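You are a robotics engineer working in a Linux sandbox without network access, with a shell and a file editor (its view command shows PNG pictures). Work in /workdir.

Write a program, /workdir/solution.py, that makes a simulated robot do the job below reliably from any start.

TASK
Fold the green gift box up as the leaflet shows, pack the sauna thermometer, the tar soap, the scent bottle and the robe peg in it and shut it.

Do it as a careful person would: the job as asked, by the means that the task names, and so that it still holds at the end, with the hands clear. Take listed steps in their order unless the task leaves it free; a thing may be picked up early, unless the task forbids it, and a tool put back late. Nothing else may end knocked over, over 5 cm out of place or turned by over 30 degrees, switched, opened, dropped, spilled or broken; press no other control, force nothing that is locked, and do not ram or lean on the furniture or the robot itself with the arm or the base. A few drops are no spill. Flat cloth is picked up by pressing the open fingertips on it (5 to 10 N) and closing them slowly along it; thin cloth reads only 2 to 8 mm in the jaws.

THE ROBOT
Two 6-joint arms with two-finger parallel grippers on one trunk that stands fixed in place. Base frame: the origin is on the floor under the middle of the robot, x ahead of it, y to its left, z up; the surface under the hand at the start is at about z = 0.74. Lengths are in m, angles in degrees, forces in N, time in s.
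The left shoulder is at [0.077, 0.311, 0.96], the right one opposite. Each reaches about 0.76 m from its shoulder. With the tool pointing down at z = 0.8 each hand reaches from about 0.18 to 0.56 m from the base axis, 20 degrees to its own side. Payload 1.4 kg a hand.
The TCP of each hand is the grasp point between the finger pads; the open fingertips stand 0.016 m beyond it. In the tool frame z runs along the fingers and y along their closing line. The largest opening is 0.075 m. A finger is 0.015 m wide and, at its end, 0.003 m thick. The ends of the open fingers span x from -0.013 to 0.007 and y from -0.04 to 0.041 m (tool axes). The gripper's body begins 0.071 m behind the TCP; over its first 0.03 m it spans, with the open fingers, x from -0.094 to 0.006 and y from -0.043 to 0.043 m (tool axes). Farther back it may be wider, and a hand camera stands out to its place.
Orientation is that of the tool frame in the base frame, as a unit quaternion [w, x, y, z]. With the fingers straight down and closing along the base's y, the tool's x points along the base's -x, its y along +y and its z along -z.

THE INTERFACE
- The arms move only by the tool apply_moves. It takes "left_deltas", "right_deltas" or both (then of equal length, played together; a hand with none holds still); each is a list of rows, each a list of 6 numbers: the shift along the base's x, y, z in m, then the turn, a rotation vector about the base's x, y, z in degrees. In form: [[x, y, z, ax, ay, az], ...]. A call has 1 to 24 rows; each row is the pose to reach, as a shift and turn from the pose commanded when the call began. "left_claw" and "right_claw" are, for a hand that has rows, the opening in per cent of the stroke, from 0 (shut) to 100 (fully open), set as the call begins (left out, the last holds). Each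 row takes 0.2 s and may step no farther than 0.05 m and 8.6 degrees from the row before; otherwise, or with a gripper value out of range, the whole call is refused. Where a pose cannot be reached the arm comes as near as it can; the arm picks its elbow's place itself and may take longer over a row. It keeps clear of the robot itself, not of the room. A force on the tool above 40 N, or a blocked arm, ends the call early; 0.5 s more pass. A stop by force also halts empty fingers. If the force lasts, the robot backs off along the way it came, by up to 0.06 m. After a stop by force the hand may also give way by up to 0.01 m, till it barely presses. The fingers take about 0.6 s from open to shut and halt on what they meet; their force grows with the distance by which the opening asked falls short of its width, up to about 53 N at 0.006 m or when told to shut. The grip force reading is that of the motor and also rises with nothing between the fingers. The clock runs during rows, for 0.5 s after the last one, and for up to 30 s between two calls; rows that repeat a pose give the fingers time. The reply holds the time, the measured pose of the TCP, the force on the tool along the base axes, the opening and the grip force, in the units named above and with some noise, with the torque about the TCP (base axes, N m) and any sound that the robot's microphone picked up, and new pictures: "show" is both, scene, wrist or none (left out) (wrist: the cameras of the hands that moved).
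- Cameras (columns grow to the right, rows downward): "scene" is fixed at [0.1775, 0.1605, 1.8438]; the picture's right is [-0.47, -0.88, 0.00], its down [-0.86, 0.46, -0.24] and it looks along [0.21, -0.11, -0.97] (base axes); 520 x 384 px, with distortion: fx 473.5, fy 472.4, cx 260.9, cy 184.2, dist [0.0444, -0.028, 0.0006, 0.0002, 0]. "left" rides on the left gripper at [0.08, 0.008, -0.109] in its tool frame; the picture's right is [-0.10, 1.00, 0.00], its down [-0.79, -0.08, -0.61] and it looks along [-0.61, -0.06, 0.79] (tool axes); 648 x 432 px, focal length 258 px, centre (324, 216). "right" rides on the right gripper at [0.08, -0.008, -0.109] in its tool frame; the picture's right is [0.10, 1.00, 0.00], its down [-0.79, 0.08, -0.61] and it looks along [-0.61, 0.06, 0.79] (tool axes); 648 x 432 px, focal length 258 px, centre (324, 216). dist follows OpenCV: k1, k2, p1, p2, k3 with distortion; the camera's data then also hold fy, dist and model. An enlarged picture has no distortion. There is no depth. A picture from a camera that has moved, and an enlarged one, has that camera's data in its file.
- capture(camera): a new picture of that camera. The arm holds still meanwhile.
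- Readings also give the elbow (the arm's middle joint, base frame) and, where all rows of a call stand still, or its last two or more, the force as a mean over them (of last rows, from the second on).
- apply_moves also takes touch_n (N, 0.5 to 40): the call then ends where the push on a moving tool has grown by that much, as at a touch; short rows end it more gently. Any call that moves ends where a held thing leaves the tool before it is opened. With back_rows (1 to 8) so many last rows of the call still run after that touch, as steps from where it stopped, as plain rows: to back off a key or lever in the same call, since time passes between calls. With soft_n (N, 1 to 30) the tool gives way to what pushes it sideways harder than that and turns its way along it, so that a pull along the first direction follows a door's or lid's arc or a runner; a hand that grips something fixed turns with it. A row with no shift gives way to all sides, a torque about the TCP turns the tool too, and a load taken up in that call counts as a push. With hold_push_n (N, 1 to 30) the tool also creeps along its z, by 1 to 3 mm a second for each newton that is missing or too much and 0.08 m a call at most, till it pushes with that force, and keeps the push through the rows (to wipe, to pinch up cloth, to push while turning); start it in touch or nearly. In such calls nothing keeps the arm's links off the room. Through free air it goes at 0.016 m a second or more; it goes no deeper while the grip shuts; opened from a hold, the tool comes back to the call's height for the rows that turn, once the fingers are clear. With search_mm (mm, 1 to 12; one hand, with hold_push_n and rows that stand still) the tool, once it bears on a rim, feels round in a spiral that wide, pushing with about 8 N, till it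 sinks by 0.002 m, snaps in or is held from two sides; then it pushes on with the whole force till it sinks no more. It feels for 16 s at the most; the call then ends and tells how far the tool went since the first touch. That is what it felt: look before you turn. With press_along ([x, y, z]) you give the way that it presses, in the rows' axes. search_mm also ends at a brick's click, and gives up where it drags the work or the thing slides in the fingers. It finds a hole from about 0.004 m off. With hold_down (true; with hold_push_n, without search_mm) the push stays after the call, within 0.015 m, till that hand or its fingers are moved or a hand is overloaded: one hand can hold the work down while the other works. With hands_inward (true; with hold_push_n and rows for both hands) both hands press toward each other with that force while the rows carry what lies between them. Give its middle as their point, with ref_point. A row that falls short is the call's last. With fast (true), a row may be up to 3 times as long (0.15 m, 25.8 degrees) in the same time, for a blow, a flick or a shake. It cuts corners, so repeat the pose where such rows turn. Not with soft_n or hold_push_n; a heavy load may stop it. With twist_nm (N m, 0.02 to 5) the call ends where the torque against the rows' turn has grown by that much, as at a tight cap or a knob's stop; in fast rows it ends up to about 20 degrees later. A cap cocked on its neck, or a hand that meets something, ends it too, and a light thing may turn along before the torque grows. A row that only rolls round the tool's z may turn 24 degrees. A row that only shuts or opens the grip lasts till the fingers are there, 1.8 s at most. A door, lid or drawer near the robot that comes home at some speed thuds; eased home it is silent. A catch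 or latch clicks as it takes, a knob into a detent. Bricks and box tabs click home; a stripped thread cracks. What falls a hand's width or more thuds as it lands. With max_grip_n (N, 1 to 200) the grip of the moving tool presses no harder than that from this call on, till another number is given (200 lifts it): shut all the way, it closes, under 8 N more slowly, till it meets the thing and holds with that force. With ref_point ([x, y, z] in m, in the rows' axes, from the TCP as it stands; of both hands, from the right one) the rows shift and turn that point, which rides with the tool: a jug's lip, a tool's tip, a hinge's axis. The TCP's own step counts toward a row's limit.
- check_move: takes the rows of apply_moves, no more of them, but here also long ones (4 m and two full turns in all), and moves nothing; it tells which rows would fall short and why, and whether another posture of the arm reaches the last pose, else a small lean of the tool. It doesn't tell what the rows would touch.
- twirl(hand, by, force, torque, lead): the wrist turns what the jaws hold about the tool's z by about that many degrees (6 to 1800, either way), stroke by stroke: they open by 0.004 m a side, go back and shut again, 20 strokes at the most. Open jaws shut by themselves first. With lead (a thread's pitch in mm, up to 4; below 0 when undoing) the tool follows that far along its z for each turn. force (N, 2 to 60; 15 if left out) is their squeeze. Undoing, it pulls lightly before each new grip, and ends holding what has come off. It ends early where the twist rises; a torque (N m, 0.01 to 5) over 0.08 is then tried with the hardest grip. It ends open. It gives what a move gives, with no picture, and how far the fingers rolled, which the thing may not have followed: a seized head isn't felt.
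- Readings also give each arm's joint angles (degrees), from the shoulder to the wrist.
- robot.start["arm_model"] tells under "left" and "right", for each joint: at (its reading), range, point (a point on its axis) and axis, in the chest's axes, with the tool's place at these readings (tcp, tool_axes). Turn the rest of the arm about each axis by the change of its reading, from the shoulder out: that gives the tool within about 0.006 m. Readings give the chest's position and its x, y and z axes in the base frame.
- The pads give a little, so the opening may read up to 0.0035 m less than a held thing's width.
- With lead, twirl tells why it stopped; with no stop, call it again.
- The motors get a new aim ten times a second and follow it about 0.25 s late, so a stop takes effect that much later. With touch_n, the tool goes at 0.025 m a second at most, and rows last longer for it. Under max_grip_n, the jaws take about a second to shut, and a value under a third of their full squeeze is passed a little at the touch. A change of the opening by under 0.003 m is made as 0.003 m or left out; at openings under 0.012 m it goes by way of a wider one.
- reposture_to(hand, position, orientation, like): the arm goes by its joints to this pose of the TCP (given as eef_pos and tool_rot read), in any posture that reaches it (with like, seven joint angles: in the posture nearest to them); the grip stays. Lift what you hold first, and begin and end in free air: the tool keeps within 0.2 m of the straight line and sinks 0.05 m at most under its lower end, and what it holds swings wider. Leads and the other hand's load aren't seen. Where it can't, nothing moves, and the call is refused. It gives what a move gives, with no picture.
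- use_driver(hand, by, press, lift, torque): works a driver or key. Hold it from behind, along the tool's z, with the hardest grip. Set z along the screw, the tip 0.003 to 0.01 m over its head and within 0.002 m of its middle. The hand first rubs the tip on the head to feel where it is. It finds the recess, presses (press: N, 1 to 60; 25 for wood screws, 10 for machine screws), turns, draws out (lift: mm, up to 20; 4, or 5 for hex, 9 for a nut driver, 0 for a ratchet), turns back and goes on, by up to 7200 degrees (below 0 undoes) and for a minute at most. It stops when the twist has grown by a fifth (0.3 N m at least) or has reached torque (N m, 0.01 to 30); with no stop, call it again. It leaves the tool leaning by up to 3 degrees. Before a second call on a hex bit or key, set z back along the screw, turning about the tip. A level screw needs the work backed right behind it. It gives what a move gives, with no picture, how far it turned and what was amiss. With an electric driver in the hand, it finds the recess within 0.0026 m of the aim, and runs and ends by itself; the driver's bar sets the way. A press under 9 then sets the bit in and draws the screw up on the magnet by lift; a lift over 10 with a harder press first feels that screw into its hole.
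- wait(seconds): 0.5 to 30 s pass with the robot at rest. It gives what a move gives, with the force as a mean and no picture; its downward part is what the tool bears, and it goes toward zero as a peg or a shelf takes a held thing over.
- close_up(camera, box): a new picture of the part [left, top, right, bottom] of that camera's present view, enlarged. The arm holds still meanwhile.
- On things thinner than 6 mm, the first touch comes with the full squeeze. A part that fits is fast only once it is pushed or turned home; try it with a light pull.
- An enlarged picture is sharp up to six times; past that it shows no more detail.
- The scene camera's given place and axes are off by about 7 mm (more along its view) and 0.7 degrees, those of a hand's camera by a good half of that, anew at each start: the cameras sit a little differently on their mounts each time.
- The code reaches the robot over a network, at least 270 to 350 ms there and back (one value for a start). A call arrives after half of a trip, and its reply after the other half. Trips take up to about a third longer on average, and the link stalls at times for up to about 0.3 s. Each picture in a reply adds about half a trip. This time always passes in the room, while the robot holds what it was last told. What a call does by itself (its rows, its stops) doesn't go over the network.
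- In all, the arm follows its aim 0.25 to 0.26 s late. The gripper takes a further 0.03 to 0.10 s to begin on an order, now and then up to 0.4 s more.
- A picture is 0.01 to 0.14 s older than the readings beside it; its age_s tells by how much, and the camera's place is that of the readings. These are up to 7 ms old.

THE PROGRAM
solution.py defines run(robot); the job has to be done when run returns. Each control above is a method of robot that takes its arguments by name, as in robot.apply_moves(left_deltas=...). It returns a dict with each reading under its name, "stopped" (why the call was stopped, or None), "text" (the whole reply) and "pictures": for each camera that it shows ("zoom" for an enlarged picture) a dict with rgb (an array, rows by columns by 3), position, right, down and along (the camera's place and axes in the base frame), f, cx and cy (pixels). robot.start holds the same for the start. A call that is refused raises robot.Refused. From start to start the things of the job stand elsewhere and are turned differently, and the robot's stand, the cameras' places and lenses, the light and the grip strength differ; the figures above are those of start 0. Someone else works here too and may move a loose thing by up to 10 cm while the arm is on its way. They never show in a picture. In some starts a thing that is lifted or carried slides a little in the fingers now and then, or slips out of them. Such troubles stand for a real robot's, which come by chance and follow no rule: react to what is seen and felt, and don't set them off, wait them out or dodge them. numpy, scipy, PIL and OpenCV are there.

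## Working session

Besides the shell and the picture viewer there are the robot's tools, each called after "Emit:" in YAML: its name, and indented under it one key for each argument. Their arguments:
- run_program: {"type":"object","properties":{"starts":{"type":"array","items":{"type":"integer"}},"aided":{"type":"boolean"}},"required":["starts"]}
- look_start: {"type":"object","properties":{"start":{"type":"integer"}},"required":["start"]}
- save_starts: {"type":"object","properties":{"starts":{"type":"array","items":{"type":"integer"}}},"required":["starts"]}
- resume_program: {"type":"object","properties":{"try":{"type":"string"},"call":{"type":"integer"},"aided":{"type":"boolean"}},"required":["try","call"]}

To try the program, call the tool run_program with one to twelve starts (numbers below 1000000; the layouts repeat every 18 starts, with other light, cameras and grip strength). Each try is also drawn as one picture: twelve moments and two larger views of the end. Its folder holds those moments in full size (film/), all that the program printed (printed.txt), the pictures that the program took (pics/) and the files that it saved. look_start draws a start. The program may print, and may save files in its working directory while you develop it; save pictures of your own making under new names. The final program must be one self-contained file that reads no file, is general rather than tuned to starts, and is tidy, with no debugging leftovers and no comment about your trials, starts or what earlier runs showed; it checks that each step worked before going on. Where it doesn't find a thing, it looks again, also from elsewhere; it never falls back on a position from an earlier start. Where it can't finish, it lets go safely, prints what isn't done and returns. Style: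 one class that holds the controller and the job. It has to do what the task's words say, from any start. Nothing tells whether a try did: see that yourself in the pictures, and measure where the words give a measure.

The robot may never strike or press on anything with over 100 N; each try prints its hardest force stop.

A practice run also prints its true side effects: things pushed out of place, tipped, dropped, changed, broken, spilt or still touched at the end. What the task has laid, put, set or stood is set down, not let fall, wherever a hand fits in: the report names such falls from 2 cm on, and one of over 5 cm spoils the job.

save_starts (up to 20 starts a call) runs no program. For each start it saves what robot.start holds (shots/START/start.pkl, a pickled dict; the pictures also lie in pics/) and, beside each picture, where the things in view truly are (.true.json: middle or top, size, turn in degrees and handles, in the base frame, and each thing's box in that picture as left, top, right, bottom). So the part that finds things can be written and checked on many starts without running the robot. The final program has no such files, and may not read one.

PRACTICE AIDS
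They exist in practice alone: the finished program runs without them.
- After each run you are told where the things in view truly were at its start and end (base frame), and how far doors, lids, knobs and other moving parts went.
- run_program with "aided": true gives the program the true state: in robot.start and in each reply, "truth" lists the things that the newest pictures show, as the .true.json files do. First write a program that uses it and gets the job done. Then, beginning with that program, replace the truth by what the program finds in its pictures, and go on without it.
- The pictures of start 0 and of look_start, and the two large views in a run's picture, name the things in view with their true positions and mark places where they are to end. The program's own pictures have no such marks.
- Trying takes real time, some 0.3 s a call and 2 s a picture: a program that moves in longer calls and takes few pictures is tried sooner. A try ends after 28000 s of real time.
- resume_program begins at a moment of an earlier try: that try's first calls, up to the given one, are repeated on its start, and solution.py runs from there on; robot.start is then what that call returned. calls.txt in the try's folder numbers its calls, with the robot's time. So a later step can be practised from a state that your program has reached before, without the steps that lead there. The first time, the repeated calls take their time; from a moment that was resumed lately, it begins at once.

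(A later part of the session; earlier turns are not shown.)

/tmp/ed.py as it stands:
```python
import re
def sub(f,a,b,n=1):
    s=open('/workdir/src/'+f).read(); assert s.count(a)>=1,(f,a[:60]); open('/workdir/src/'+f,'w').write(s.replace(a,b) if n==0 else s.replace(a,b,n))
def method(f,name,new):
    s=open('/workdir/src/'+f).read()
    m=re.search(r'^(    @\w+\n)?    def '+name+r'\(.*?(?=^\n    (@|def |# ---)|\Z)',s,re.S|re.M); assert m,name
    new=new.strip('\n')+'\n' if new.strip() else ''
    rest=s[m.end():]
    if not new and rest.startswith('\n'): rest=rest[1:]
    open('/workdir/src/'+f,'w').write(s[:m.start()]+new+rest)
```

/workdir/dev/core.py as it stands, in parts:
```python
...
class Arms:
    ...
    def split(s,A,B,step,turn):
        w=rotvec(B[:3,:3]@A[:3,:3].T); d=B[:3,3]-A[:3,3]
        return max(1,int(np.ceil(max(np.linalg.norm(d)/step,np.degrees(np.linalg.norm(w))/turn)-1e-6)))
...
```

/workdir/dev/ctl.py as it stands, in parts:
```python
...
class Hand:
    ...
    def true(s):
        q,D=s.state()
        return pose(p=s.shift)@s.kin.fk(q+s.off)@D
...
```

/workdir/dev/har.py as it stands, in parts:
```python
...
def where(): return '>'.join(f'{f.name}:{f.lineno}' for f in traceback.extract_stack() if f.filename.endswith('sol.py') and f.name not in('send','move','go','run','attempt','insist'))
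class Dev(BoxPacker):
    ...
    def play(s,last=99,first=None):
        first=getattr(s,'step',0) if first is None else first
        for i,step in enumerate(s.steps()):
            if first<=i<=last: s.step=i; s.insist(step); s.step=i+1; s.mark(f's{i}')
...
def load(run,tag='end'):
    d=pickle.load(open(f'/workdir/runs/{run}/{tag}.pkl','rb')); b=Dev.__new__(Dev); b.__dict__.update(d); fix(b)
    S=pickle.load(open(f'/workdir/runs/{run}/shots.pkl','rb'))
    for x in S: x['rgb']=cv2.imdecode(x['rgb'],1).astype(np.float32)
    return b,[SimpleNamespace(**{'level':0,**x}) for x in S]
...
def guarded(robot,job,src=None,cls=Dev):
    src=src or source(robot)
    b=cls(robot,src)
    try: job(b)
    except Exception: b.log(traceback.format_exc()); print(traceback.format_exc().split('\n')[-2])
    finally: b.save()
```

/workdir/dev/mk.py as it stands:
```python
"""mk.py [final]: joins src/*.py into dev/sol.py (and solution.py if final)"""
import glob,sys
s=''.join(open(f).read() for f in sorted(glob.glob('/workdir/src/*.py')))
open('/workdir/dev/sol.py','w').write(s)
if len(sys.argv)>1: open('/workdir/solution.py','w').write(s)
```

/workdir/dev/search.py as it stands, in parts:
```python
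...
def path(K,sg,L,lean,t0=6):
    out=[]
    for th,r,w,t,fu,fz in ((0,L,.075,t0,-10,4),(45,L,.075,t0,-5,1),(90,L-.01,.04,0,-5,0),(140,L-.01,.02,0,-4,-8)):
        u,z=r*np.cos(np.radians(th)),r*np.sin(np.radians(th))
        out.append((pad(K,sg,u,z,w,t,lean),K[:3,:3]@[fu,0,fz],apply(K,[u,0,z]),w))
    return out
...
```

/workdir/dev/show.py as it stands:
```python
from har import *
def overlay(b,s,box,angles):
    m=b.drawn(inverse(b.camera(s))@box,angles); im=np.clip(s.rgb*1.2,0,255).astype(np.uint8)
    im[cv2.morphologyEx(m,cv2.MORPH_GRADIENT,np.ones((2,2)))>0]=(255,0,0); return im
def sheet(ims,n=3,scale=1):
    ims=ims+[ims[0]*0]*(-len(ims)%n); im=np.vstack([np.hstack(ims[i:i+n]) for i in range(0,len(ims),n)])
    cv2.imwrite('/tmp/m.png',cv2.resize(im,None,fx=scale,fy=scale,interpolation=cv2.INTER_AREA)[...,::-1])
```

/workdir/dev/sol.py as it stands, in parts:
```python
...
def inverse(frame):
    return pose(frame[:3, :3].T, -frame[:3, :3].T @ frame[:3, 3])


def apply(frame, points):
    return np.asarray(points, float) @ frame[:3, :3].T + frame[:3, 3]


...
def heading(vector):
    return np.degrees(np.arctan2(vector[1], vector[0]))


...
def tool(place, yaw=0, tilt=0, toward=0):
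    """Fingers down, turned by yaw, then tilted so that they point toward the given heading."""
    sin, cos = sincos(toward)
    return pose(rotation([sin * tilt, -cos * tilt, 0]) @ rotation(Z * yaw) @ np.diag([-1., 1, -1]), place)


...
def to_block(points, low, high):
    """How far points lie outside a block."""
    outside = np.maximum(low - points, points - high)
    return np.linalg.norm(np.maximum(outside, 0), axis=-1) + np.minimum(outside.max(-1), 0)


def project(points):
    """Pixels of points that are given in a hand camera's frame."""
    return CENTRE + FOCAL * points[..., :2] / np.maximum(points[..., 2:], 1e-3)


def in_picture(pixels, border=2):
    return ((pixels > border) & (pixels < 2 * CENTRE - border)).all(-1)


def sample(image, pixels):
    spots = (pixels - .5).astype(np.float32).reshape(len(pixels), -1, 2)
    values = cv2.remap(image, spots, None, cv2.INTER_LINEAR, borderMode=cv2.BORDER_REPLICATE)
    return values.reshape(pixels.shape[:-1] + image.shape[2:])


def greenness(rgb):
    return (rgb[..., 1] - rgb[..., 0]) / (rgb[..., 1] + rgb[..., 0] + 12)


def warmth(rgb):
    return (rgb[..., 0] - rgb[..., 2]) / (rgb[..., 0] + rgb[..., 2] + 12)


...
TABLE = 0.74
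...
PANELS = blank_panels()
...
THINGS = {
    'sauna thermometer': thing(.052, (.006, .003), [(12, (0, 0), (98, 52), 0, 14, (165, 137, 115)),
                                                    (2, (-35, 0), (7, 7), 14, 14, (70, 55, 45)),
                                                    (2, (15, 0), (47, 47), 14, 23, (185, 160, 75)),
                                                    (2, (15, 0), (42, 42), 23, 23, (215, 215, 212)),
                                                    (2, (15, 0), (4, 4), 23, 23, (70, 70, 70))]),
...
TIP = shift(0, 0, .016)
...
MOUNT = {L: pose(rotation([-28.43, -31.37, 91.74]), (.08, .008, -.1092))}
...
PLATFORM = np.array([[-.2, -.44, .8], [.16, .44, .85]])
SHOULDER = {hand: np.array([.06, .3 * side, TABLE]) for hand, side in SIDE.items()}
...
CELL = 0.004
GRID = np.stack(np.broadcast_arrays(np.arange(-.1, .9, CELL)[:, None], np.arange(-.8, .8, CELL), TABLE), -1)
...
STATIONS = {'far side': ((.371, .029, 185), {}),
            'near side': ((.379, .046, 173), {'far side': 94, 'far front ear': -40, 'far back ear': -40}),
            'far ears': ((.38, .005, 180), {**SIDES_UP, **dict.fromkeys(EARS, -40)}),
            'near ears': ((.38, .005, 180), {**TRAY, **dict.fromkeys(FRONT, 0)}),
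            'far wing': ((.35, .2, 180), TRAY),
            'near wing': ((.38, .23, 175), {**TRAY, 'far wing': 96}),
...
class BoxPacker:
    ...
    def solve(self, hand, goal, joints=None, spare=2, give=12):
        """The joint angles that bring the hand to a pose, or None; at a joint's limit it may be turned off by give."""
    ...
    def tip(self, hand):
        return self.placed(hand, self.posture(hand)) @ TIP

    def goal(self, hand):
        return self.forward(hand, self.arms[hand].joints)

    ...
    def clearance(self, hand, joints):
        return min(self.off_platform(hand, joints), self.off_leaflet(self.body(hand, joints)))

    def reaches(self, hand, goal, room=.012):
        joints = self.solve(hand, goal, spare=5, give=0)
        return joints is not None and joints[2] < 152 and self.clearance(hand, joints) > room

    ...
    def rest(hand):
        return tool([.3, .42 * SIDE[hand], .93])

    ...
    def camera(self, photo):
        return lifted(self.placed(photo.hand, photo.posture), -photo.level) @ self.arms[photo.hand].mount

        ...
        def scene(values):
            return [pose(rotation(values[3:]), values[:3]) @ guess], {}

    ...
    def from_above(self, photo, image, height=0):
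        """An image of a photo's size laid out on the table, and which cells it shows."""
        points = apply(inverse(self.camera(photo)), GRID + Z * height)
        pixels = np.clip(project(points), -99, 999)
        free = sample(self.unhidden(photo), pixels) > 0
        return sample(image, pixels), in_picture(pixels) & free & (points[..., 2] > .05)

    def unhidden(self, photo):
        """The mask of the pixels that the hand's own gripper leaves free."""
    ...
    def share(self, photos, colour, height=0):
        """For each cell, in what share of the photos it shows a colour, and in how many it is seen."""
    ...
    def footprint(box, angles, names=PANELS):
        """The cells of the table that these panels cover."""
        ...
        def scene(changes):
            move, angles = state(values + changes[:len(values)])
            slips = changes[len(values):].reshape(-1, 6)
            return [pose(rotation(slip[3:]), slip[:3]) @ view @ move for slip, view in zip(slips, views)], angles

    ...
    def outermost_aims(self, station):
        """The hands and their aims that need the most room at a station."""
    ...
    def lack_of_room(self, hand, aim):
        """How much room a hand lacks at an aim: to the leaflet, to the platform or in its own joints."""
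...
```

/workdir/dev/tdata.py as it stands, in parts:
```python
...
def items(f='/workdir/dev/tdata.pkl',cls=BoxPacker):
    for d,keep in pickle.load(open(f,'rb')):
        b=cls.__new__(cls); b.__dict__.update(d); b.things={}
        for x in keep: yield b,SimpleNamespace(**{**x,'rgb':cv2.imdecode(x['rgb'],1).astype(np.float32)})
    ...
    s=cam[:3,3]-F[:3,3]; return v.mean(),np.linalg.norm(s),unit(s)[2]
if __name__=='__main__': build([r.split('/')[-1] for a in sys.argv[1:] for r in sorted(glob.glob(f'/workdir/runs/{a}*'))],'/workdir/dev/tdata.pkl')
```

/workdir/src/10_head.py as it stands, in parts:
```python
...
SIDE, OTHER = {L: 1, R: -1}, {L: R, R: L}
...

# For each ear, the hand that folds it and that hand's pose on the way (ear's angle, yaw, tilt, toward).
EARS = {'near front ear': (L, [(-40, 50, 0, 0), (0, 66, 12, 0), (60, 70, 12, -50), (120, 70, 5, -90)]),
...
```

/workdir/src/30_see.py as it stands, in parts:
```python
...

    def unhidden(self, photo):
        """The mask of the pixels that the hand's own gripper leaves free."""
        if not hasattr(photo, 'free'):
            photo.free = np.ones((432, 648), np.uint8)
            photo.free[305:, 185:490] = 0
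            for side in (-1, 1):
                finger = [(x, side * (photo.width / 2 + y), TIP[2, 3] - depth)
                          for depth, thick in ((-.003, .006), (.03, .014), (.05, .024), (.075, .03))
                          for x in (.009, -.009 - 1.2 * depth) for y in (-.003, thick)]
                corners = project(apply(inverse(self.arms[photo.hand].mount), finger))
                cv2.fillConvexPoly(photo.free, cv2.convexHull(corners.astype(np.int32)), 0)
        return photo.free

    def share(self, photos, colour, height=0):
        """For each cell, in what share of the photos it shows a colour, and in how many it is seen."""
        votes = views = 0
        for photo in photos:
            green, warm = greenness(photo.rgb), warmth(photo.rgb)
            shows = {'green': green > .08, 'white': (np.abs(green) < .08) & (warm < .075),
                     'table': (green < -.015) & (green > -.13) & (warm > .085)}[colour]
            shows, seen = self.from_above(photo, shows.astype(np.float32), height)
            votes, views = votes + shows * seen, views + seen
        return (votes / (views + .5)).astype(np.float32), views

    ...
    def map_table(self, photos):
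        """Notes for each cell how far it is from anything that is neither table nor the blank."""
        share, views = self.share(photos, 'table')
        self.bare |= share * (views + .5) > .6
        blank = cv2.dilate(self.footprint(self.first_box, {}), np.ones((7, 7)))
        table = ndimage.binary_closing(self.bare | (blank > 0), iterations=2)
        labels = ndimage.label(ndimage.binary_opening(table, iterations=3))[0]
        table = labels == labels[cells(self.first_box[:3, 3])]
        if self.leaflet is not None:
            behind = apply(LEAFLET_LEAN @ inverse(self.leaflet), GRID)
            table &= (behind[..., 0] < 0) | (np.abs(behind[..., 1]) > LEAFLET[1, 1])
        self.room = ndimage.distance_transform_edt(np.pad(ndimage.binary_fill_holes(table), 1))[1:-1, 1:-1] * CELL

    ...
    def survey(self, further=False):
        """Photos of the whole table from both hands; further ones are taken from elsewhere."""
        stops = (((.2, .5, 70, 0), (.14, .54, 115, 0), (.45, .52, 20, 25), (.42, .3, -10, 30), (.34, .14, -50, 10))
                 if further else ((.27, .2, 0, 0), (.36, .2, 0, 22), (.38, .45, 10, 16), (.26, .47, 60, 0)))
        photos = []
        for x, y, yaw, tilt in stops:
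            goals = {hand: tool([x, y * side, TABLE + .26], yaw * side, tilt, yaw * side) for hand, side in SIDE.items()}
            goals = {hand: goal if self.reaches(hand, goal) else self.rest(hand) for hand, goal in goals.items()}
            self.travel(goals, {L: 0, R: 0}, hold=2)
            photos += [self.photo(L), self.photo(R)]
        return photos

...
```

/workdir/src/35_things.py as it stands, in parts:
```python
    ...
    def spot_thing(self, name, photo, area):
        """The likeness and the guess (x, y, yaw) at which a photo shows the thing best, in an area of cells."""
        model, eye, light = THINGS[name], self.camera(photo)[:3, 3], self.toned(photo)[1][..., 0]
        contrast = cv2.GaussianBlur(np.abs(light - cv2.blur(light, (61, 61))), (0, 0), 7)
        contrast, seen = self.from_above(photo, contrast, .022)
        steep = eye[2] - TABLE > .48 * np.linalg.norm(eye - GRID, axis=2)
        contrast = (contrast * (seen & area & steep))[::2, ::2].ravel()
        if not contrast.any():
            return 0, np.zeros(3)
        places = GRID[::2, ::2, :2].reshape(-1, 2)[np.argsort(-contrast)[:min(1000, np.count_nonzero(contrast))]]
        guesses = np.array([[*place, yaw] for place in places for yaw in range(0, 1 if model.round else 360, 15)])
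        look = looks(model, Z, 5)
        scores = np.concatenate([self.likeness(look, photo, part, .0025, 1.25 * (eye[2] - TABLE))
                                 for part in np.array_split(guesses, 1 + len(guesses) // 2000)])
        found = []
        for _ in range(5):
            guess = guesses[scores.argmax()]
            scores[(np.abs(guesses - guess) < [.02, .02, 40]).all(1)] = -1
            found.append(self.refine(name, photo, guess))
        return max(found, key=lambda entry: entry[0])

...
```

View /workdir/runs/112_start197/film.png

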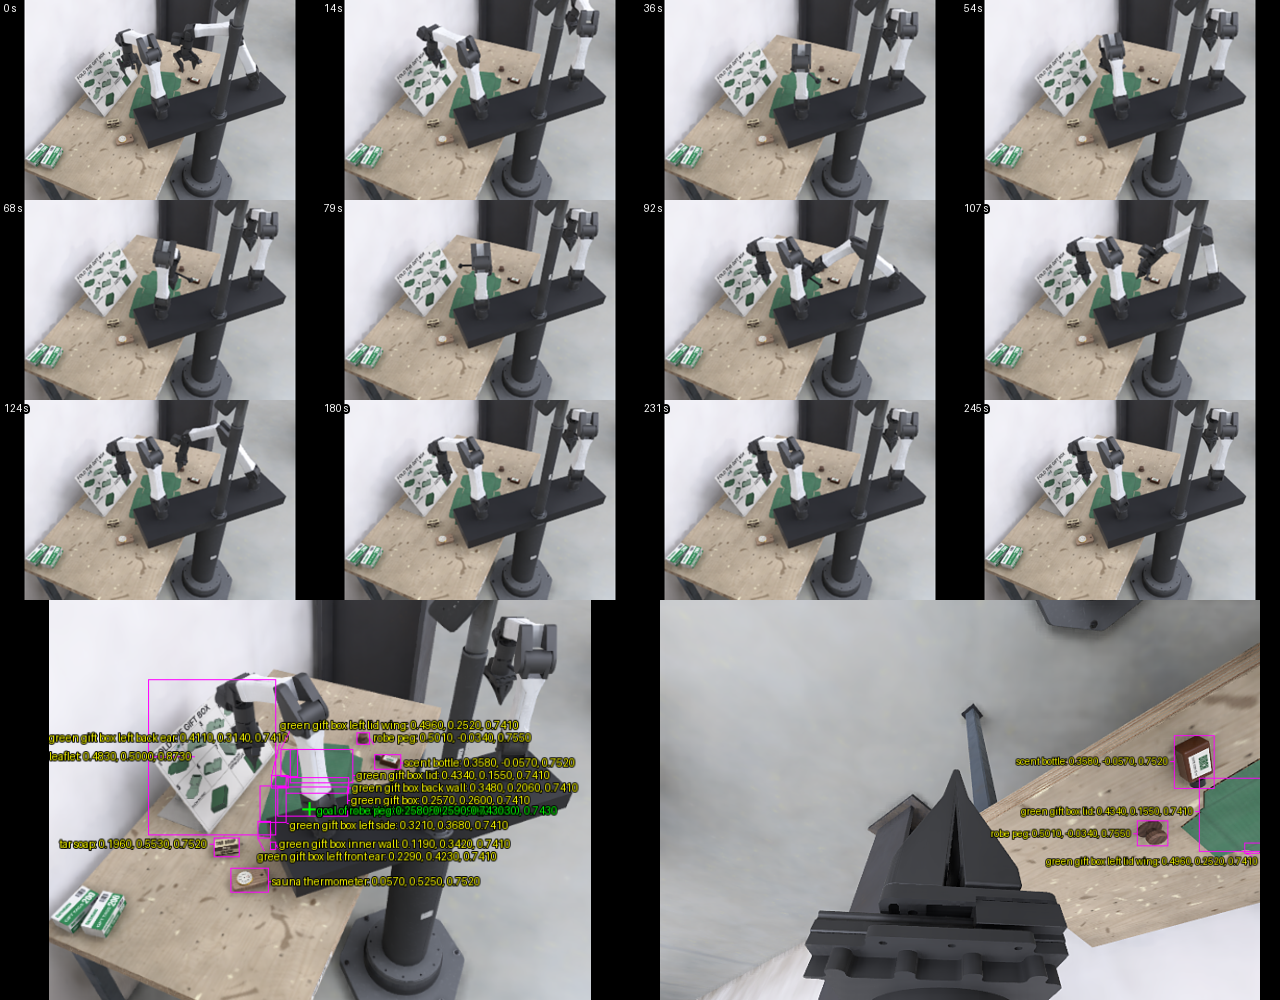

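```bash
cd /workdir && cat > /tmp/a.py <<'E'
from show import *
b,S=load('112_start197')
print(b.leaflet[:3,3],heading(b.leaflet[:,0]))
ims=[]
for s in S:
    if 'survey' in s.where and s.hand==L:
        print(s.n,s.hand,s.tip[:3,3].round(2),s.goal[:3,3].round(2))
        if s.n<77: ims.append(np.clip(s.rgb,0,255).astype(np.uint8))
m=np.dstack([np.clip(b.room*3000,0,255),b.bare*120,b.footprint(b.box,{})*255]).astype(np.uint8)[::-1,::-1]
ims=ims[:8]+[cv2.resize(m,(648,432),interpolation=cv2.INTER_NEAREST)]
sheet(ims,3,.66)
E
tools/py /tmp/a.py
```

```text
[0.416 0.444 0.74 ] 43.5
2 left [0.3  0.42 0.93] [0.3  0.42 0.93]
5 left [0.36 0.2  1.  ] [0.36 0.2  1.  ]
8 left [0.38 0.45 1.  ] [0.38 0.45 1.  ]
11 left [0.3  0.42 0.93] [0.3  0.42 0.93]
63 left [0.3  0.42 0.93] [0.3  0.42 0.93]
66 left [0.3  0.42 0.93] [0.3  0.42 0.93]
69 left [0.45 0.52 1.  ] [0.45 0.52 1.  ]
72 left [0.42 0.3  1.  ] [0.42 0.3  1.  ]
75 left [0.34 0.14 1.  ] [0.34 0.14 1.  ]
78 left [0.3  0.42 0.93] [0.3  0.42 0.93]
81 left [0.36 0.2  1.  ] [0.36 0.2  1.  ]
84 left [0.38 0.45 1.  ] [0.38 0.45 1.  ]
87 left [0.3  0.42 0.93] [0.3  0.42 0.93]
```

View /tmp/m.png

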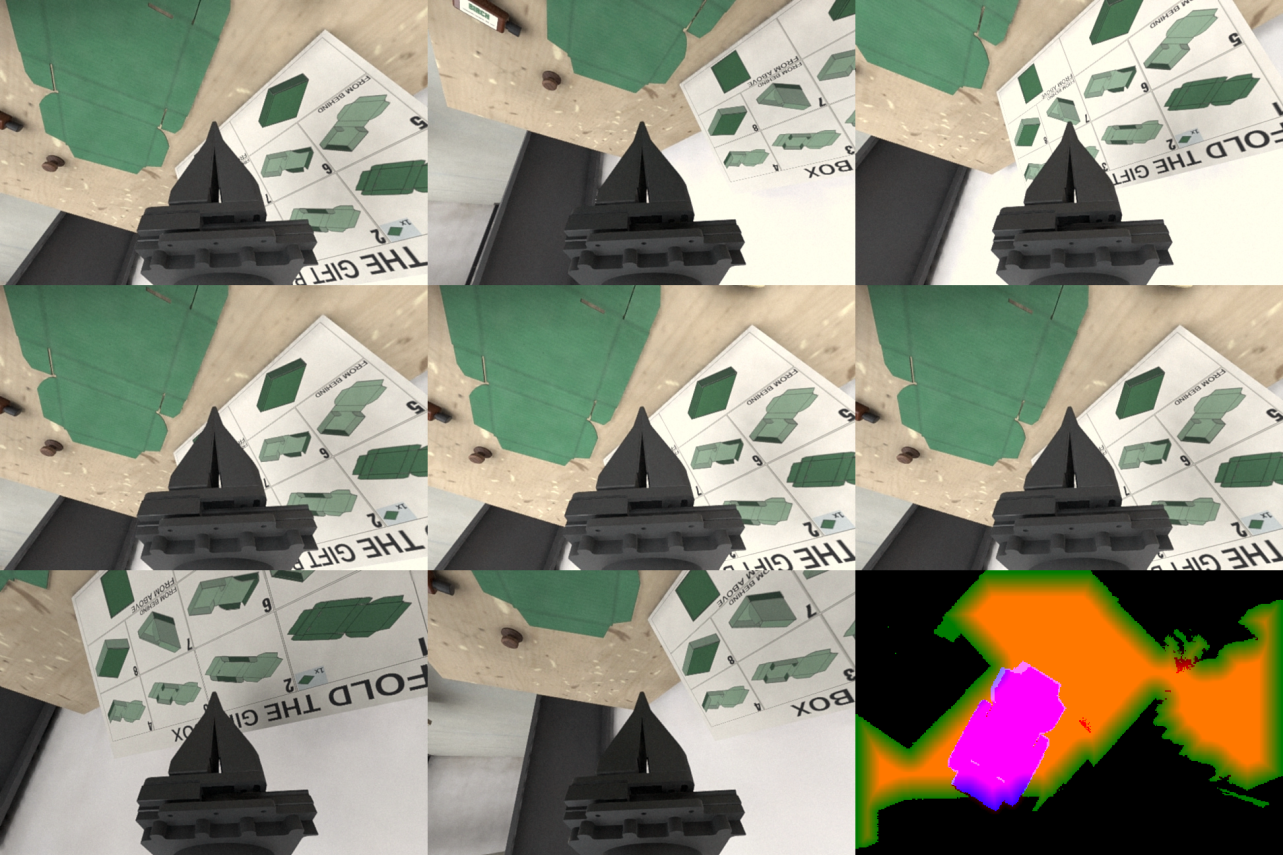

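```bash
cd /workdir && cat > /tmp/a.py <<'E'
from show import *
import json,glob
b,S=load('112_start197')
ims=[np.clip(s.rgb,0,255).astype(np.uint8) for s in S if 'survey' in s.where and s.hand==R and s.n<77]
b.leaflet=None
for x,y,yaw,tilt in ((.2, .5, 70, 0), (.14, .54, 115, 0), (.45, .52, 20, 25), (.42, .3, -10, 30), (.34, .14, -50, 10),(.27, .2, 0, 0), (.36, .2, 0, 22), (.38, .45, 10, 16), (.26, .47, 60, 0)):
    g=tool([x,y,1.0],yaw,tilt,yaw); j=b.solve(L,g,spare=-30); print(x,y,yaw,tilt,b.reaches(L,g),None if j is None else j.round())
print(b.arms[L].limits)
P={}
for i in range(18):
    for f in glob.glob(f'shots/{i}/pics/*.true.json')+glob.glob(f'/workdir/shots/{i}/pics/*.true.json'):
        T=json.load(open(f)); T=T['things'] if isinstance(T,dict) and 'things' in T else T
        for t in T:
            if t['name'] in THINGS or t['name']=='leaflet': P[i,t['name']]=t['centre'][:2]
for i in range(18): print(i,*[f"{n[-6:]} {P[i,n][0]:.2f},{P[i,n][1]:.2f}" for n in [*THINGS,'leaflet'] if (i,n) in P])
sc=cv2.imread(glob.glob('/workdir/shots/17/pics/*scene.png')[0])[...,::-1]
sheet(ims[:8]+[cv2.resize(sc,(648,432))],3,.66)
E
tools/py /tmp/a.py
```

```text
0.2 0.5 70 0 False [-57.   3.  93.  83.  90.  13.]
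0.14 0.54 115 0 False [-78.   3.  93.  83.  90.  37.]
0.45 0.52 20 25 True [-30.  25.  67.  63.  86.  -9.]
0.42 0.3 -10 30 True [ -2.  -0. 100.  51.  84. -10.]
0.34 0.14 -50 10 True [ 31.  11.  83.  76.  87. -19.]
0.27 0.2 0 0 False [22.  0. 96. 83. 90. 22.]
0.36 0.2 0 22 True [20. -2. 99. 62. 97. 19.]
0.38 0.45 10 16 True [-25.  12.  83.  70.  86. -15.]
0.26 0.47 60 0 False [-43.   7.  89.  84.  90.  17.]
[[-148.  173.]
 [ -88.  118.]
 [  30.  175.]
 [ -88.   88.]
 [   2.  178.]
 [-118.  118.]]
0 ometer 0.52,0.21 r soap 0.47,0.36 bottle 0.26,-0.38 be peg 0.39,-0.38
1 ometer 0.34,0.37 r soap 0.50,0.29 bottle 0.36,-0.51 be peg 0.42,-0.34
2 ometer 0.41,0.46 r soap 0.53,0.38 bottle 0.52,-0.09 be peg 0.39,-0.32
3 ometer 0.44,0.35 r soap 0.26,0.34 bottle 0.51,-0.36 be peg 0.35,-0.39
4 ometer 0.47,0.20 r soap 0.35,0.22 bottle 0.57,-0.32 be peg 0.47,-0.53
5 ometer 0.45,0.49 r soap 0.35,0.50 bottle 0.32,-0.30 be peg 0.51,-0.33
6 ometer 0.47,0.34 r soap 0.53,0.20 bottle 0.54,-0.38 be peg 0.35,-0.36
7 ometer 0.43,0.40 r soap 0.33,0.31 bottle 0.33,-0.35 be peg 0.58,-0.27
8 ometer 0.53,0.30 r soap 0.35,0.33 bottle 0.44,-0.38 be peg 0.25,-0.26
9 ometer 0.42,0.39 r soap 0.31,0.31 bottle 0.53,-0.31 be peg 0.35,-0.49
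10 ometer 0.45,0.31 r soap 0.56,0.22 bottle 0.40,-0.43 be peg 0.63,-0.37
11 ometer 0.51,0.33 r soap 0.29,0.26 bottle 0.45,-0.43 be peg 0.49,-0.34
12 ometer 0.60,0.40 r soap 0.41,0.43 bottle 0.44,-0.22 be peg 0.56,-0.33
13 ometer 0.39,0.33 r soap 0.25,0.27 bottle 0.36,-0.40 be peg 0.61,-0.39
14 ometer 0.69,0.16 r soap 0.26,0.31 bottle 0.49,-0.43 be peg 0.28,-0.44
15 ometer 0.65,0.41 r soap 0.62,0.23 bottle 0.53,-0.25 be peg 0.48,-0.33
16 ometer 0.56,0.27 r soap 0.44,0.31 bottle 0.53,-0.31 be peg 0.30,-0.46
17 ometer 0.06,0.53 r soap 0.20,0.55 bottle 0.36,-0.06 be peg 0.50,-0.03
```

View /tmp/m.png

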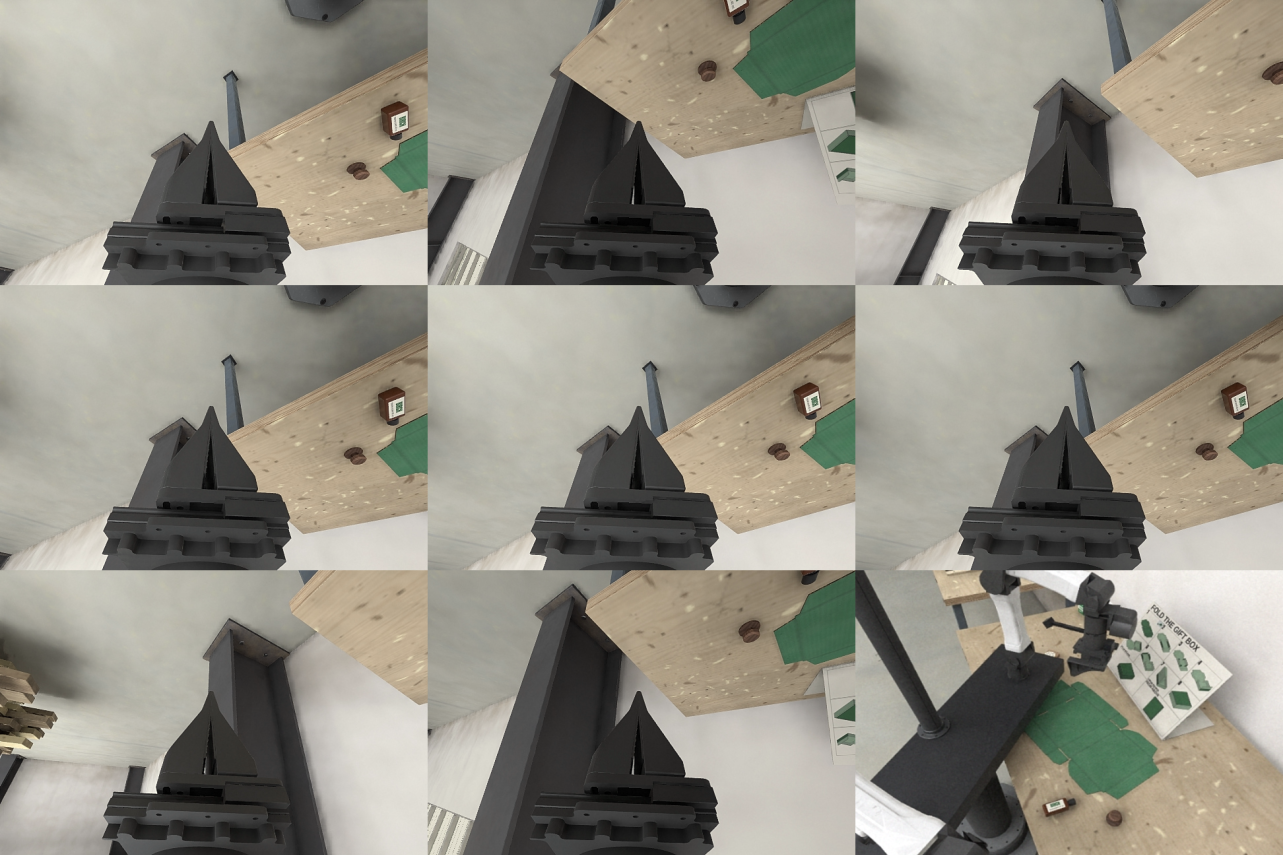

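```bash
cd /workdir && cat > /tmp/a.py <<'E'
from show import *
b,S=load('112_start197')
b.leaflet=None
G=GRID[::3,::3].reshape(-1,3); d=np.linalg.norm(G-SHOULDER[L],axis=1)
want=(d<.68)&(G[:,1]>-.03)&(to_block(G+Z*.08,*PLATFORM)>.015)&((G[:,0]>.17)|(G[:,1]>.45))&(d>.15)
G=G[want]; w=np.where(d[want]<.55,1,.4)
ph=SimpleNamespace(hand=L,width=0); free=b.unhidden(ph)
def cover(g):
    cam=g@inverse(TIP)@MOUNT[L]; p=apply(inverse(cam),G+Z*.02); px=np.clip(project(p),-99,999)
    ok=in_picture(px,25)&(sample(cv2.erode(free,np.ones((31,31))),px)>0)&(p[:,2]>.05)
    e=cam[:3,3]; ok&=e[2]-TABLE>.58*np.linalg.norm(e-G,axis=1)
    for z in (.8,.85):
        q=G+(e-G)*(z-TABLE)/(e[2]-TABLE); ok&=to_block(q*[1,1,0]+[0,0,.82],*PLATFORM)>0
    return ok
C=[]
for x,y,z,yaw,tilt in product(np.arange(0,.46,.05),np.arange(.1,.7,.05),(.95,1.0),range(-120,181,20),(0,10,25)):
    if not .2<np.hypot(x-.06,y-.3)<.42: continue
    if x<.2 and y<.5: continue
    g=tool([x,y,z],yaw,tilt,yaw)
    j=b.solve(L,g,spare=7,give=0)
    if j is None or j[2]>145 or b.clearance(L,j)<.03: continue
    C.append(((round(x,2),round(y,2),z,yaw,tilt),cover(g)))
pickle.dump((G,w,C,[cover(g) for g in (b.rest(L),tool([.36,.2,1],0,22,0),tool([.38,.45,1],10,16,10))]),open('/tmp/cov.pkl','wb'))
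print(len(C))
E
time tools/py /tmp/a.py; cat > /tmp/b.py <<'E'
from show import *
G,w,C,base=pickle.load(open('/tmp/cov.pkl','rb'))
n=sum(x.astype(int) for x in base); print('base',(w*(n>0)).sum()/w.sum())
for k in range(7):
    pool=[c for c in C if k>2 or np.hypot(c[0][0]-.06,c[0][1]-.3)<.33]
    best=max(pool,key=lambda c:(c[1]*w*.15**n).sum()); n=n+best[1]; print(*best[0],round((w*(n>0)).sum()/w.sum(),3),round((w*(n>1)).sum()/w.sum(),3))
    if k in(1,2): print(' missing',G[(n==0)&(w==1),:2][::25].round(2).tolist())
E
tools/py /tmp/b.py
```

```text
2893
base 0.6241450509743193
0.25 0.45 1.0 80 10 0.87 0.412
0.2 0.45 1.0 0 10 0.942 0.601
 missing [[-0.1, 0.46], [-0.08, 0.8], [0.01, 0.46], [0.18, 0.0], [0.19, 0.02], [0.21, 0.04], [0.33, -0.01]]
0.25 0.5 1.0 100 10 0.964 0.781
 missing [[-0.1, 0.78], [0.18, 0.42], [0.2, 0.8], [0.26, 0.0]]
0.35 0.3 1.0 -60 10 0.995 0.835
0.05 0.65 0.95 -20 0 0.999 0.91
0.3 0.35 1.0 -20 10 0.999 0.97
0.2 0.45 1.0 60 10 1.0 0.978
real	0m13.238s
user	0m13.251s
sys	0m0.188s
```

```bash
cd /workdir && cat > /tmp/c.py <<'E'
from show import *
import glob
for r in sorted(glob.glob('/workdir/runs/11[12]_*')):
    b,S=load(r.split('/')[-1]); S=[s for s in S if 'survey' in s.where and s.n<14]
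    if not S: continue
    ring=(cv2.dilate(b.footprint(b.first_box,{}),np.ones((21,21)))>0)&(cv2.dilate(b.footprint(b.first_box,{}),np.ones((7,7)))==0)
    o=[]
    for h in (L,R):
        v=[]
        for s in S:
            if s.hand==h:
                im,seen=b.from_above(s,cv2.blur(s.rgb,(5,5))); v.append(im[seen&ring])
        v=np.vstack(v); g,w=greenness(v),warmth(v)
        o.append(f"{h[0]} g{np.percentile(g,[15,50,85]).round(3)} w{np.percentile(w,[15,50,85]).round(3)}")
    print(r[-3:],*o)
b,S=load('112_start197')
for s in S:
    if s.hand==R and 'survey' in s.where and s.n<20:
        v=s.rgb[20:200,20:200].reshape(-1,3); print('floor',np.percentile(greenness(v),[2,50,98]).round(3),np.percentile(warmth(v),[2,50,98]).round(3))
E
tools/py /tmp/c.py
```

```text
182 l g[-0.05  -0.044 -0.042] w[0.111 0.118 0.131] r g[-0.05  -0.046 -0.043] w[0.119 0.125 0.136]
184 l g[-0.044 -0.041 -0.039] w[0.118 0.125 0.136] r g[-0.049 -0.041 -0.038] w[0.116 0.125 0.138]
185 l g[-0.054 -0.051 -0.016] w[0.034 0.126 0.134] r g[-0.046 -0.042 -0.005] w[0.029 0.122 0.131]
186 l g[-0.043 -0.041 -0.039] w[0.11  0.116 0.123] r g[-0.044 -0.04  -0.038] w[0.11  0.115 0.127]
187 l g[-0.048 -0.045 -0.042] w[0.114 0.12  0.13 ] r g[-0.045 -0.041 -0.038] w[0.103 0.108 0.122]
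189 l g[-0.046 -0.044 -0.042] w[0.114 0.118 0.124] r g[-0.044 -0.041 -0.039] w[0.114 0.119 0.125]
192 l g[-0.043 -0.038 -0.013] w[0.049 0.107 0.121] r g[-0.045 -0.042 -0.026] w[0.08  0.12  0.129]
193 l g[-0.046 -0.043 -0.04 ] w[0.112 0.117 0.124] r g[-0.05  -0.047 -0.045] w[0.123 0.128 0.135]
194 l g[-0.045 -0.042 -0.005] w[0.028 0.118 0.127] r g[-0.047 -0.042 -0.005] w[0.024 0.115 0.131]
194 l g[-0.045 -0.042 -0.006] w[0.028 0.117 0.127] r g[-0.047 -0.042 -0.005] w[0.024 0.115 0.13 ]
197 l g[-0.05  -0.047 -0.044] w[0.118 0.124 0.131] r g[-0.051 -0.048 -0.043] w[0.124 0.131 0.136]
floor [-0.008 -0.003  0.002] [0.022 0.031 0.041]
floor [-0.011 -0.003  0.003] [0.    0.035 0.041]
floor [-0.011 -0.003  0.003] [0.024 0.033 0.056]
floor [-0.006 -0.003  0.003] [0.024 0.032 0.041]
```

```bash
cd /workdir && cat > /tmp/c.py <<'E'
from show import *
b,S=load('112_start197')
ims=[]
reg=(GRID[...,1]<-.35)
for s in S:
    sh,v=b.share([s],'table'); k=((sh*(v+.5)>.6)&reg).sum()
    if k>200: print(s.n,s.hand,k,s.tip[:3,3].round(2)); ims.append(np.clip(s.rgb,0,255).astype(np.uint8))
sheet(ims[:3],3,.6)
E
tools/py /tmp/c.py
```

```text
9 right 537 [ 0.38 -0.45  1.  ]
23 left 5939 [0.44 0.17 0.84]
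27 left 7993 [0.38 0.1  0.82]
33 left 6498 [0.43 0.19 0.84]
35 left 12166 [0.32 0.2  0.87]
58 right 4646 [0.29 0.09 0.85]
70 right 512 [ 0.45 -0.52  1.  ]
73 right 350 [ 0.42 -0.3   1.  ]
75 left 1098 [0.34 0.14 1.  ]
85 right 506 [ 0.38 -0.45  1.  ]
```

View /tmp/m.png

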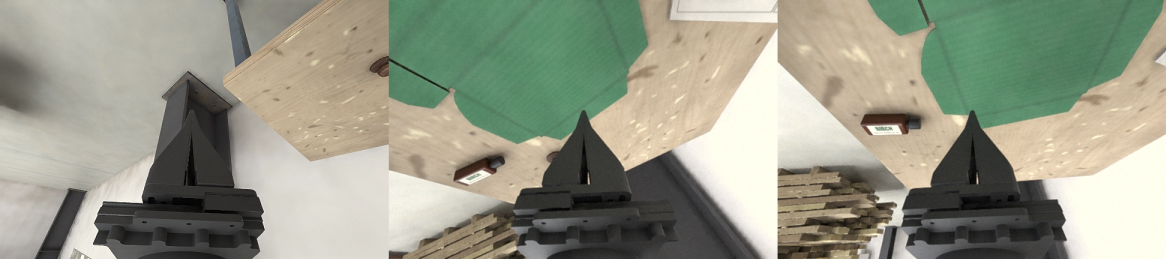

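```bash
cd /workdir && python3 - <<'E'
import sys; sys.path.insert(0,'dev')
from ed import *
sub('30_see.py','''    def unhidden(self, photo):''','''    def steep(self, photo):
        """The cells on which a photo looks down steeply."""
        eye = self.camera(photo)[:3, 3]
        return eye[2] - TABLE > .48 * np.linalg.norm(eye - GRID, axis=2)

    def unhidden(self, photo):''')
sub('30_see.py','''        share, views = self.share(photos, 'table')
        self.bare |= share * (views + .5) > .6
''','''        for photo in photos:
            self.bare |= (self.share([photo], 'table')[0] > .4) & self.steep(photo)
''')
sub('35_things.py','''        steep = eye[2] - TABLE > .48 * np.linalg.norm(eye - GRID, axis=2)
        contrast = (contrast * (seen & area & steep))''','''        contrast = (contrast * (seen & area & self.steep(photo)))''')
sub('30_see.py','''        stops = (((.2, .5, 70, 0), (.14, .54, 115, 0), (.45, .52, 20, 25), (.42, .3, -10, 30), (.34, .14, -50, 10))
                 if further else ((.27, .2, 0, 0), (.36, .2, 0, 22), (.38, .45, 10, 16), (.26, .47, 60, 0)))
        photos = []
        for x, y, yaw, tilt in stops:''','''        photos = []
        for x, y, yaw, tilt in SURVEYS[further]:''')
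sub('10_head.py','''# For each ear,''','''# The left hand's stops (x, y, yaw, tilt) on a first and on a further survey of the table.
SURVEYS = (((.3, .35, -20, 10), (.36, .2, 0, 22), (.38, .45, 10, 16), (.2, .45, 0, 10), (.25, .45, 80, 10)),
           ((.25, .5, 100, 10), (.12, .58, 20, 10), (.45, .52, 20, 25), (.42, .3, -10, 30), (.35, .3, -60, 10),
            (.34, .14, -50, 10)))

# For each ear,''')
E
python3 dev/mk.py; cat > /tmp/c.py <<'E'
from show import *
b,S=load('112_start197')
for lf in (b.leaflet,None):
  b.leaflet=lf
  print([[int(b.reaches(h,tool([x,y*s,1.],yaw*s,t,yaw*s))) for h,s in SIDE.items()] for S_ in SURVEYS for x,y,yaw,t in S_])
E
tools/py /tmp/c.py; cat > solution.py <<'E'
import sys; sys.path.insert(0,'/workdir/dev')
from har import *
def run(robot): guarded(robot, lambda b:b.play(0))
E
```

```text
[[1, 1], [1, 1], [1, 1], [1, 1], [1, 1], [1, 1], [1, 1], [1, 1], [1, 1], [1, 1], [1, 1]]
[[1, 1], [1, 1], [1, 1], [1, 1], [1, 1], [1, 1], [1, 1], [1, 1], [1, 1], [1, 1], [1, 1]]
```

Emit:
run_program:
  starts: [197]
  aided: true

```text
start 197: the program ran to its end; ended at 151 s after 64 calls; force stops 0; side effects: none; picture: runs/115_start197/film.png
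truly, at the start (base frame, m): green gift box middle [0.257, 0.26, 0.741], turned -121.0 degrees; sauna thermometer middle [0.057, 0.525, 0.752], turned 85.0 degrees; green gift box inside top [0.258, 0.259, 0.743], turned -121.0 degrees; tar soap middle [0.196, 0.553, 0.752], turned -100.0 degrees; scent bottle middle [0.358, -0.057, 0.752], turned 43.0 degrees; robe peg middle [0.501, -0.034, 0.755], turned 138.0 degrees; green gift box left side middle [0.321, 0.368, 0.741], turned to 0.0 degrees (shut 90.0, open 0.0); green gift box right back ear middle [0.283, 0.099, 0.741], turned to 0.0 degrees (shut 90.0, open 0.0); leaflet middle [0.483, 0.5, 0.873], turned -47.0 degrees; green gift box left back ear middle [0.411, 0.314, 0.741], turned to 0.0 degrees (shut 90.0, open 0.0); green gift box right lid wing middle [0.378, 0.054, 0.741], turned to 0.0 degrees (shut 90.0, open 0.0); green gift box right side middle [0.193, 0.152, 0.741], turned to 0.0 degrees (shut 90.0, open 0.0); green gift box left front ear middle [0.229, 0.423, 0.741], turned to -0.0 degrees (shut 90.0, open 0.0); green gift box back wall middle [0.348, 0.206, 0.741], turned to -0.0 degrees (shut 90.0, open 0.0); green gift box left lid wing middle [0.496, 0.252, 0.741], turned to 0.0 degrees (shut 90.0, open 0.0); green gift box front wall middle [0.166, 0.314, 0.741], turned to -0.0 degrees (shut 90.0, open 0.0)
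truly, at the end (base frame, m): green gift box middle [0.257, 0.26, 0.741], turned -121.0 degrees; sauna thermometer middle [0.057, 0.525, 0.752], turned 85.0 degrees; green gift box inside top [0.258, 0.259, 0.743], turned -121.0 degrees; tar soap middle [0.196, 0.553, 0.752], turned -100.0 degrees; scent bottle middle [0.358, -0.057, 0.752], turned 43.0 degrees; robe peg middle [0.501, -0.034, 0.755], turned 138.0 degrees; green gift box left side middle [0.321, 0.368, 0.741], turned to 0.0 degrees (shut 90.0, open 0.0); green gift box left front ear middle [0.229, 0.423, 0.741], turned to -0.0 degrees (shut 90.0, open 0.0); leaflet middle [0.483, 0.5, 0.873], turned -47.0 degrees; green gift box left back ear middle [0.411, 0.314, 0.741], turned to 0.0 degrees (shut 90.0, open 0.0); green gift box front wall middle [0.166, 0.314, 0.741], turned to -0.0 degrees (shut 90.0, open 0.0); green gift box wall top middle [0.143, 0.328, 0.741], turned to -0.0 degrees (shut 90.0, open 0.0); green gift box inner wall middle [0.119, 0.342, 0.741], turned to -0.0 degrees (shut 90.0, open 0.0); green gift box back wall middle [0.348, 0.206, 0.741], turned to -0.0 degrees (shut 90.0, open 0.0); green gift box left lid wing middle [0.496, 0.252, 0.741], turned to 0.0 degrees (shut 90.0, open 0.0); green gift box right side middle [0.193, 0.152, 0.741], turned to 0.0 degrees (shut 90.0, open 0.0)
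truly, parts that move: green gift box left side turns from 90 (shut) to 0 (open) degrees: 0 at the start, 0 to 0 on the way, 0 at the end; green gift box right back ear turns from 90 (shut) to 0 (open) degrees: 0 at the start, 0 to 0 on the way, 0 at the end; green gift box left back ear turns from 90 (shut) to 0 (open) degrees: 0 at the start, 0 to 0 on the way, 0 at the end; green gift box right lid wing turns from 90 (shut) to 0 (open) degrees: 0 at the start, 0 to 0 on the way, 0 at the end; green gift box right side turns from 90 (shut) to 0 (open) degrees: 0 at the start, 0 to 0 on the way, 0 at the end; green gift box left front ear turns from 90 (shut) to 0 (open) degrees: -0 at the start, -0 to -0 on the way, -0 at the end; green gift box back wall turns from 90 (shut) to 0 (open) degrees: -0 at the start, -0 to -0 on the way, -0 at the end; green gift box left lid wing turns from 90 (shut) to 0 (open) degrees: 0 at the start, 0 to 0 on the way, 0 at the end
```

```bash
cd /workdir && tools/lg 115; cat > dev/plan.py <<'E'
from show import *
def mapimg(b,box=None,angles={},label=''):
    m=np.dstack([np.clip(b.room*3000,0,160)+(b.room>0)*40]*3).astype(np.uint8)
    m[to_block(GRID+Z*.08,*PLATFORM)<0]//=2; m[to_block(GRID+Z*.08,*PLATFORM)<0]+=np.uint8([0,0,90])
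    px=lambda p:tuple(int(v) for v in np.round((np.asarray(p)[:2]-GRID[0,0,:2])/CELL)[::-1])
    if box is not None:
        for n in PANELS:
            f=b.footprint(box,angles,[n]); m[f>0]=(40,170,90); m[cv2.morphologyEx(f,cv2.MORPH_GRADIENT,np.ones((2,2)))>0]=(0,80,0)
    if b.leaflet is not None: cv2.polylines(m,[np.array([px(apply(b.leaflet,p)) for p in ((0,-.21,0),(0,.21,0),(0,.21,.3),(0,-.21,.3))])],True,(255,255,255))
    for n,p in b.things.items():
        if p is not None: cv2.circle(m,px(p[:3,3]),int(THINGS[n].radius/CELL),(255,60,60))
    m=cv2.resize(np.ascontiguousarray(m[240::-1,::-1][:,:330]),None,fx=1.3,fy=1.3); cv2.putText(m,label,(3,14),0,.45,(255,255,0)); return m
def report(b):
    now=b.box; ims=[mapimg(b,now,b.angles,'now')]
    for k,B in b.stations.items():
        b.box=B; l=np.array([b.lack_of_room(*a) for a in b.outermost_aims(k)])*1000
        print(k,B[:2,3].round(3),round(heading(B[:,0])%360),l.round().astype(int).clip(0))
        ims.append(mapimg(b,B,STATIONS[k][1],k))
    b.box=now; return ims
if __name__=='__main__':
    b,S=load(sys.argv[1],*sys.argv[2:]); sheet(report(b),3)
E
tools/py dev/plan.py 115_start197
```

```text
== 115_start197
[64 151s] cal 20 20 [1.7 2.9 3.6]
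[64 151s] cal 20 20 [1.7 2.9 3.6]
[64 151s] cal 20 20 [1.7 2.9 3.6]
[64 151s] thing ometer 10 0.76 err 5,6,-3 at 0.05,0.53 tilt 0
[64 151s] thing r soap 10 0.91 err -5,-4,-0 at 0.19,0.56 tilt 0
[64 151s] thing bottle 10 0.87 err -11,-5,-1 at 0.36,-0.06 tilt 0
[64 151s] thing be peg 10 0.85 err -1,-1,-139 at 0.51,-0.03 tilt 0
s0@64 end@64 
far side [0.371 0.029] 185 [0 0 0 0]
near side [0.389 0.046] 173 [0 0 0 0]
far ears [0.375 0.005] 180 [0 0 0 0 0 0 0 0 0 0 0 0 0 0]
near ears [0.41  0.005] 176 [0 0 0 0 0 0 0 0 0 0 0 0 0 0]
far wing [0.345 0.23 ] 180 [0 0 0 0]
near wing [0.385 0.23 ] 179 [0 0 0 0 0 0 0 0]
lid [0.35 0.  ] 180 []
```

View /tmp/m.png

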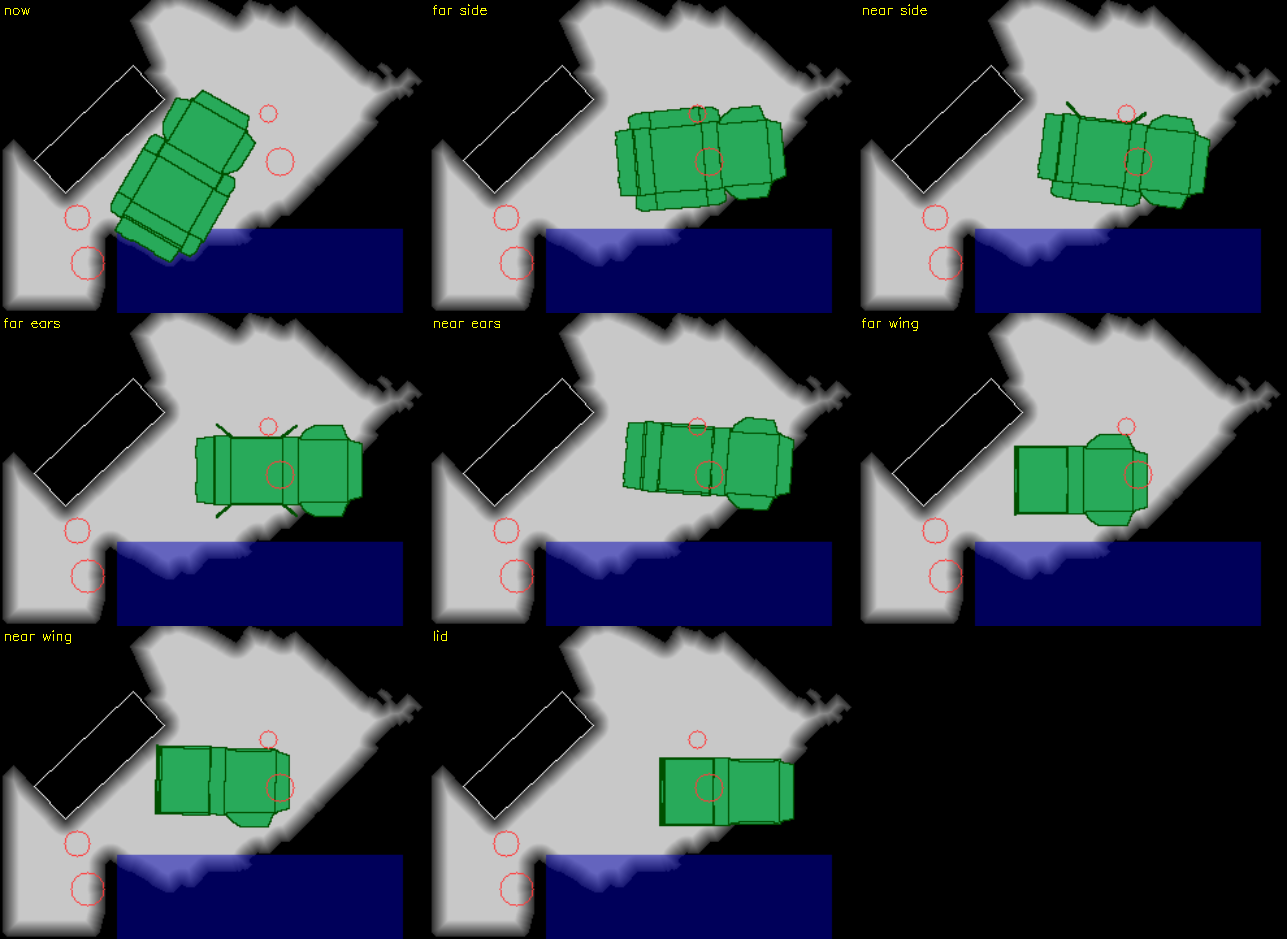

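```bash
cd /workdir && cat > solution.py <<'E'
import sys; sys.path.insert(0,'/workdir/dev')
from har import *
def run(robot): guarded(robot, lambda b:b.play())
E
```

```text
(no output)
```

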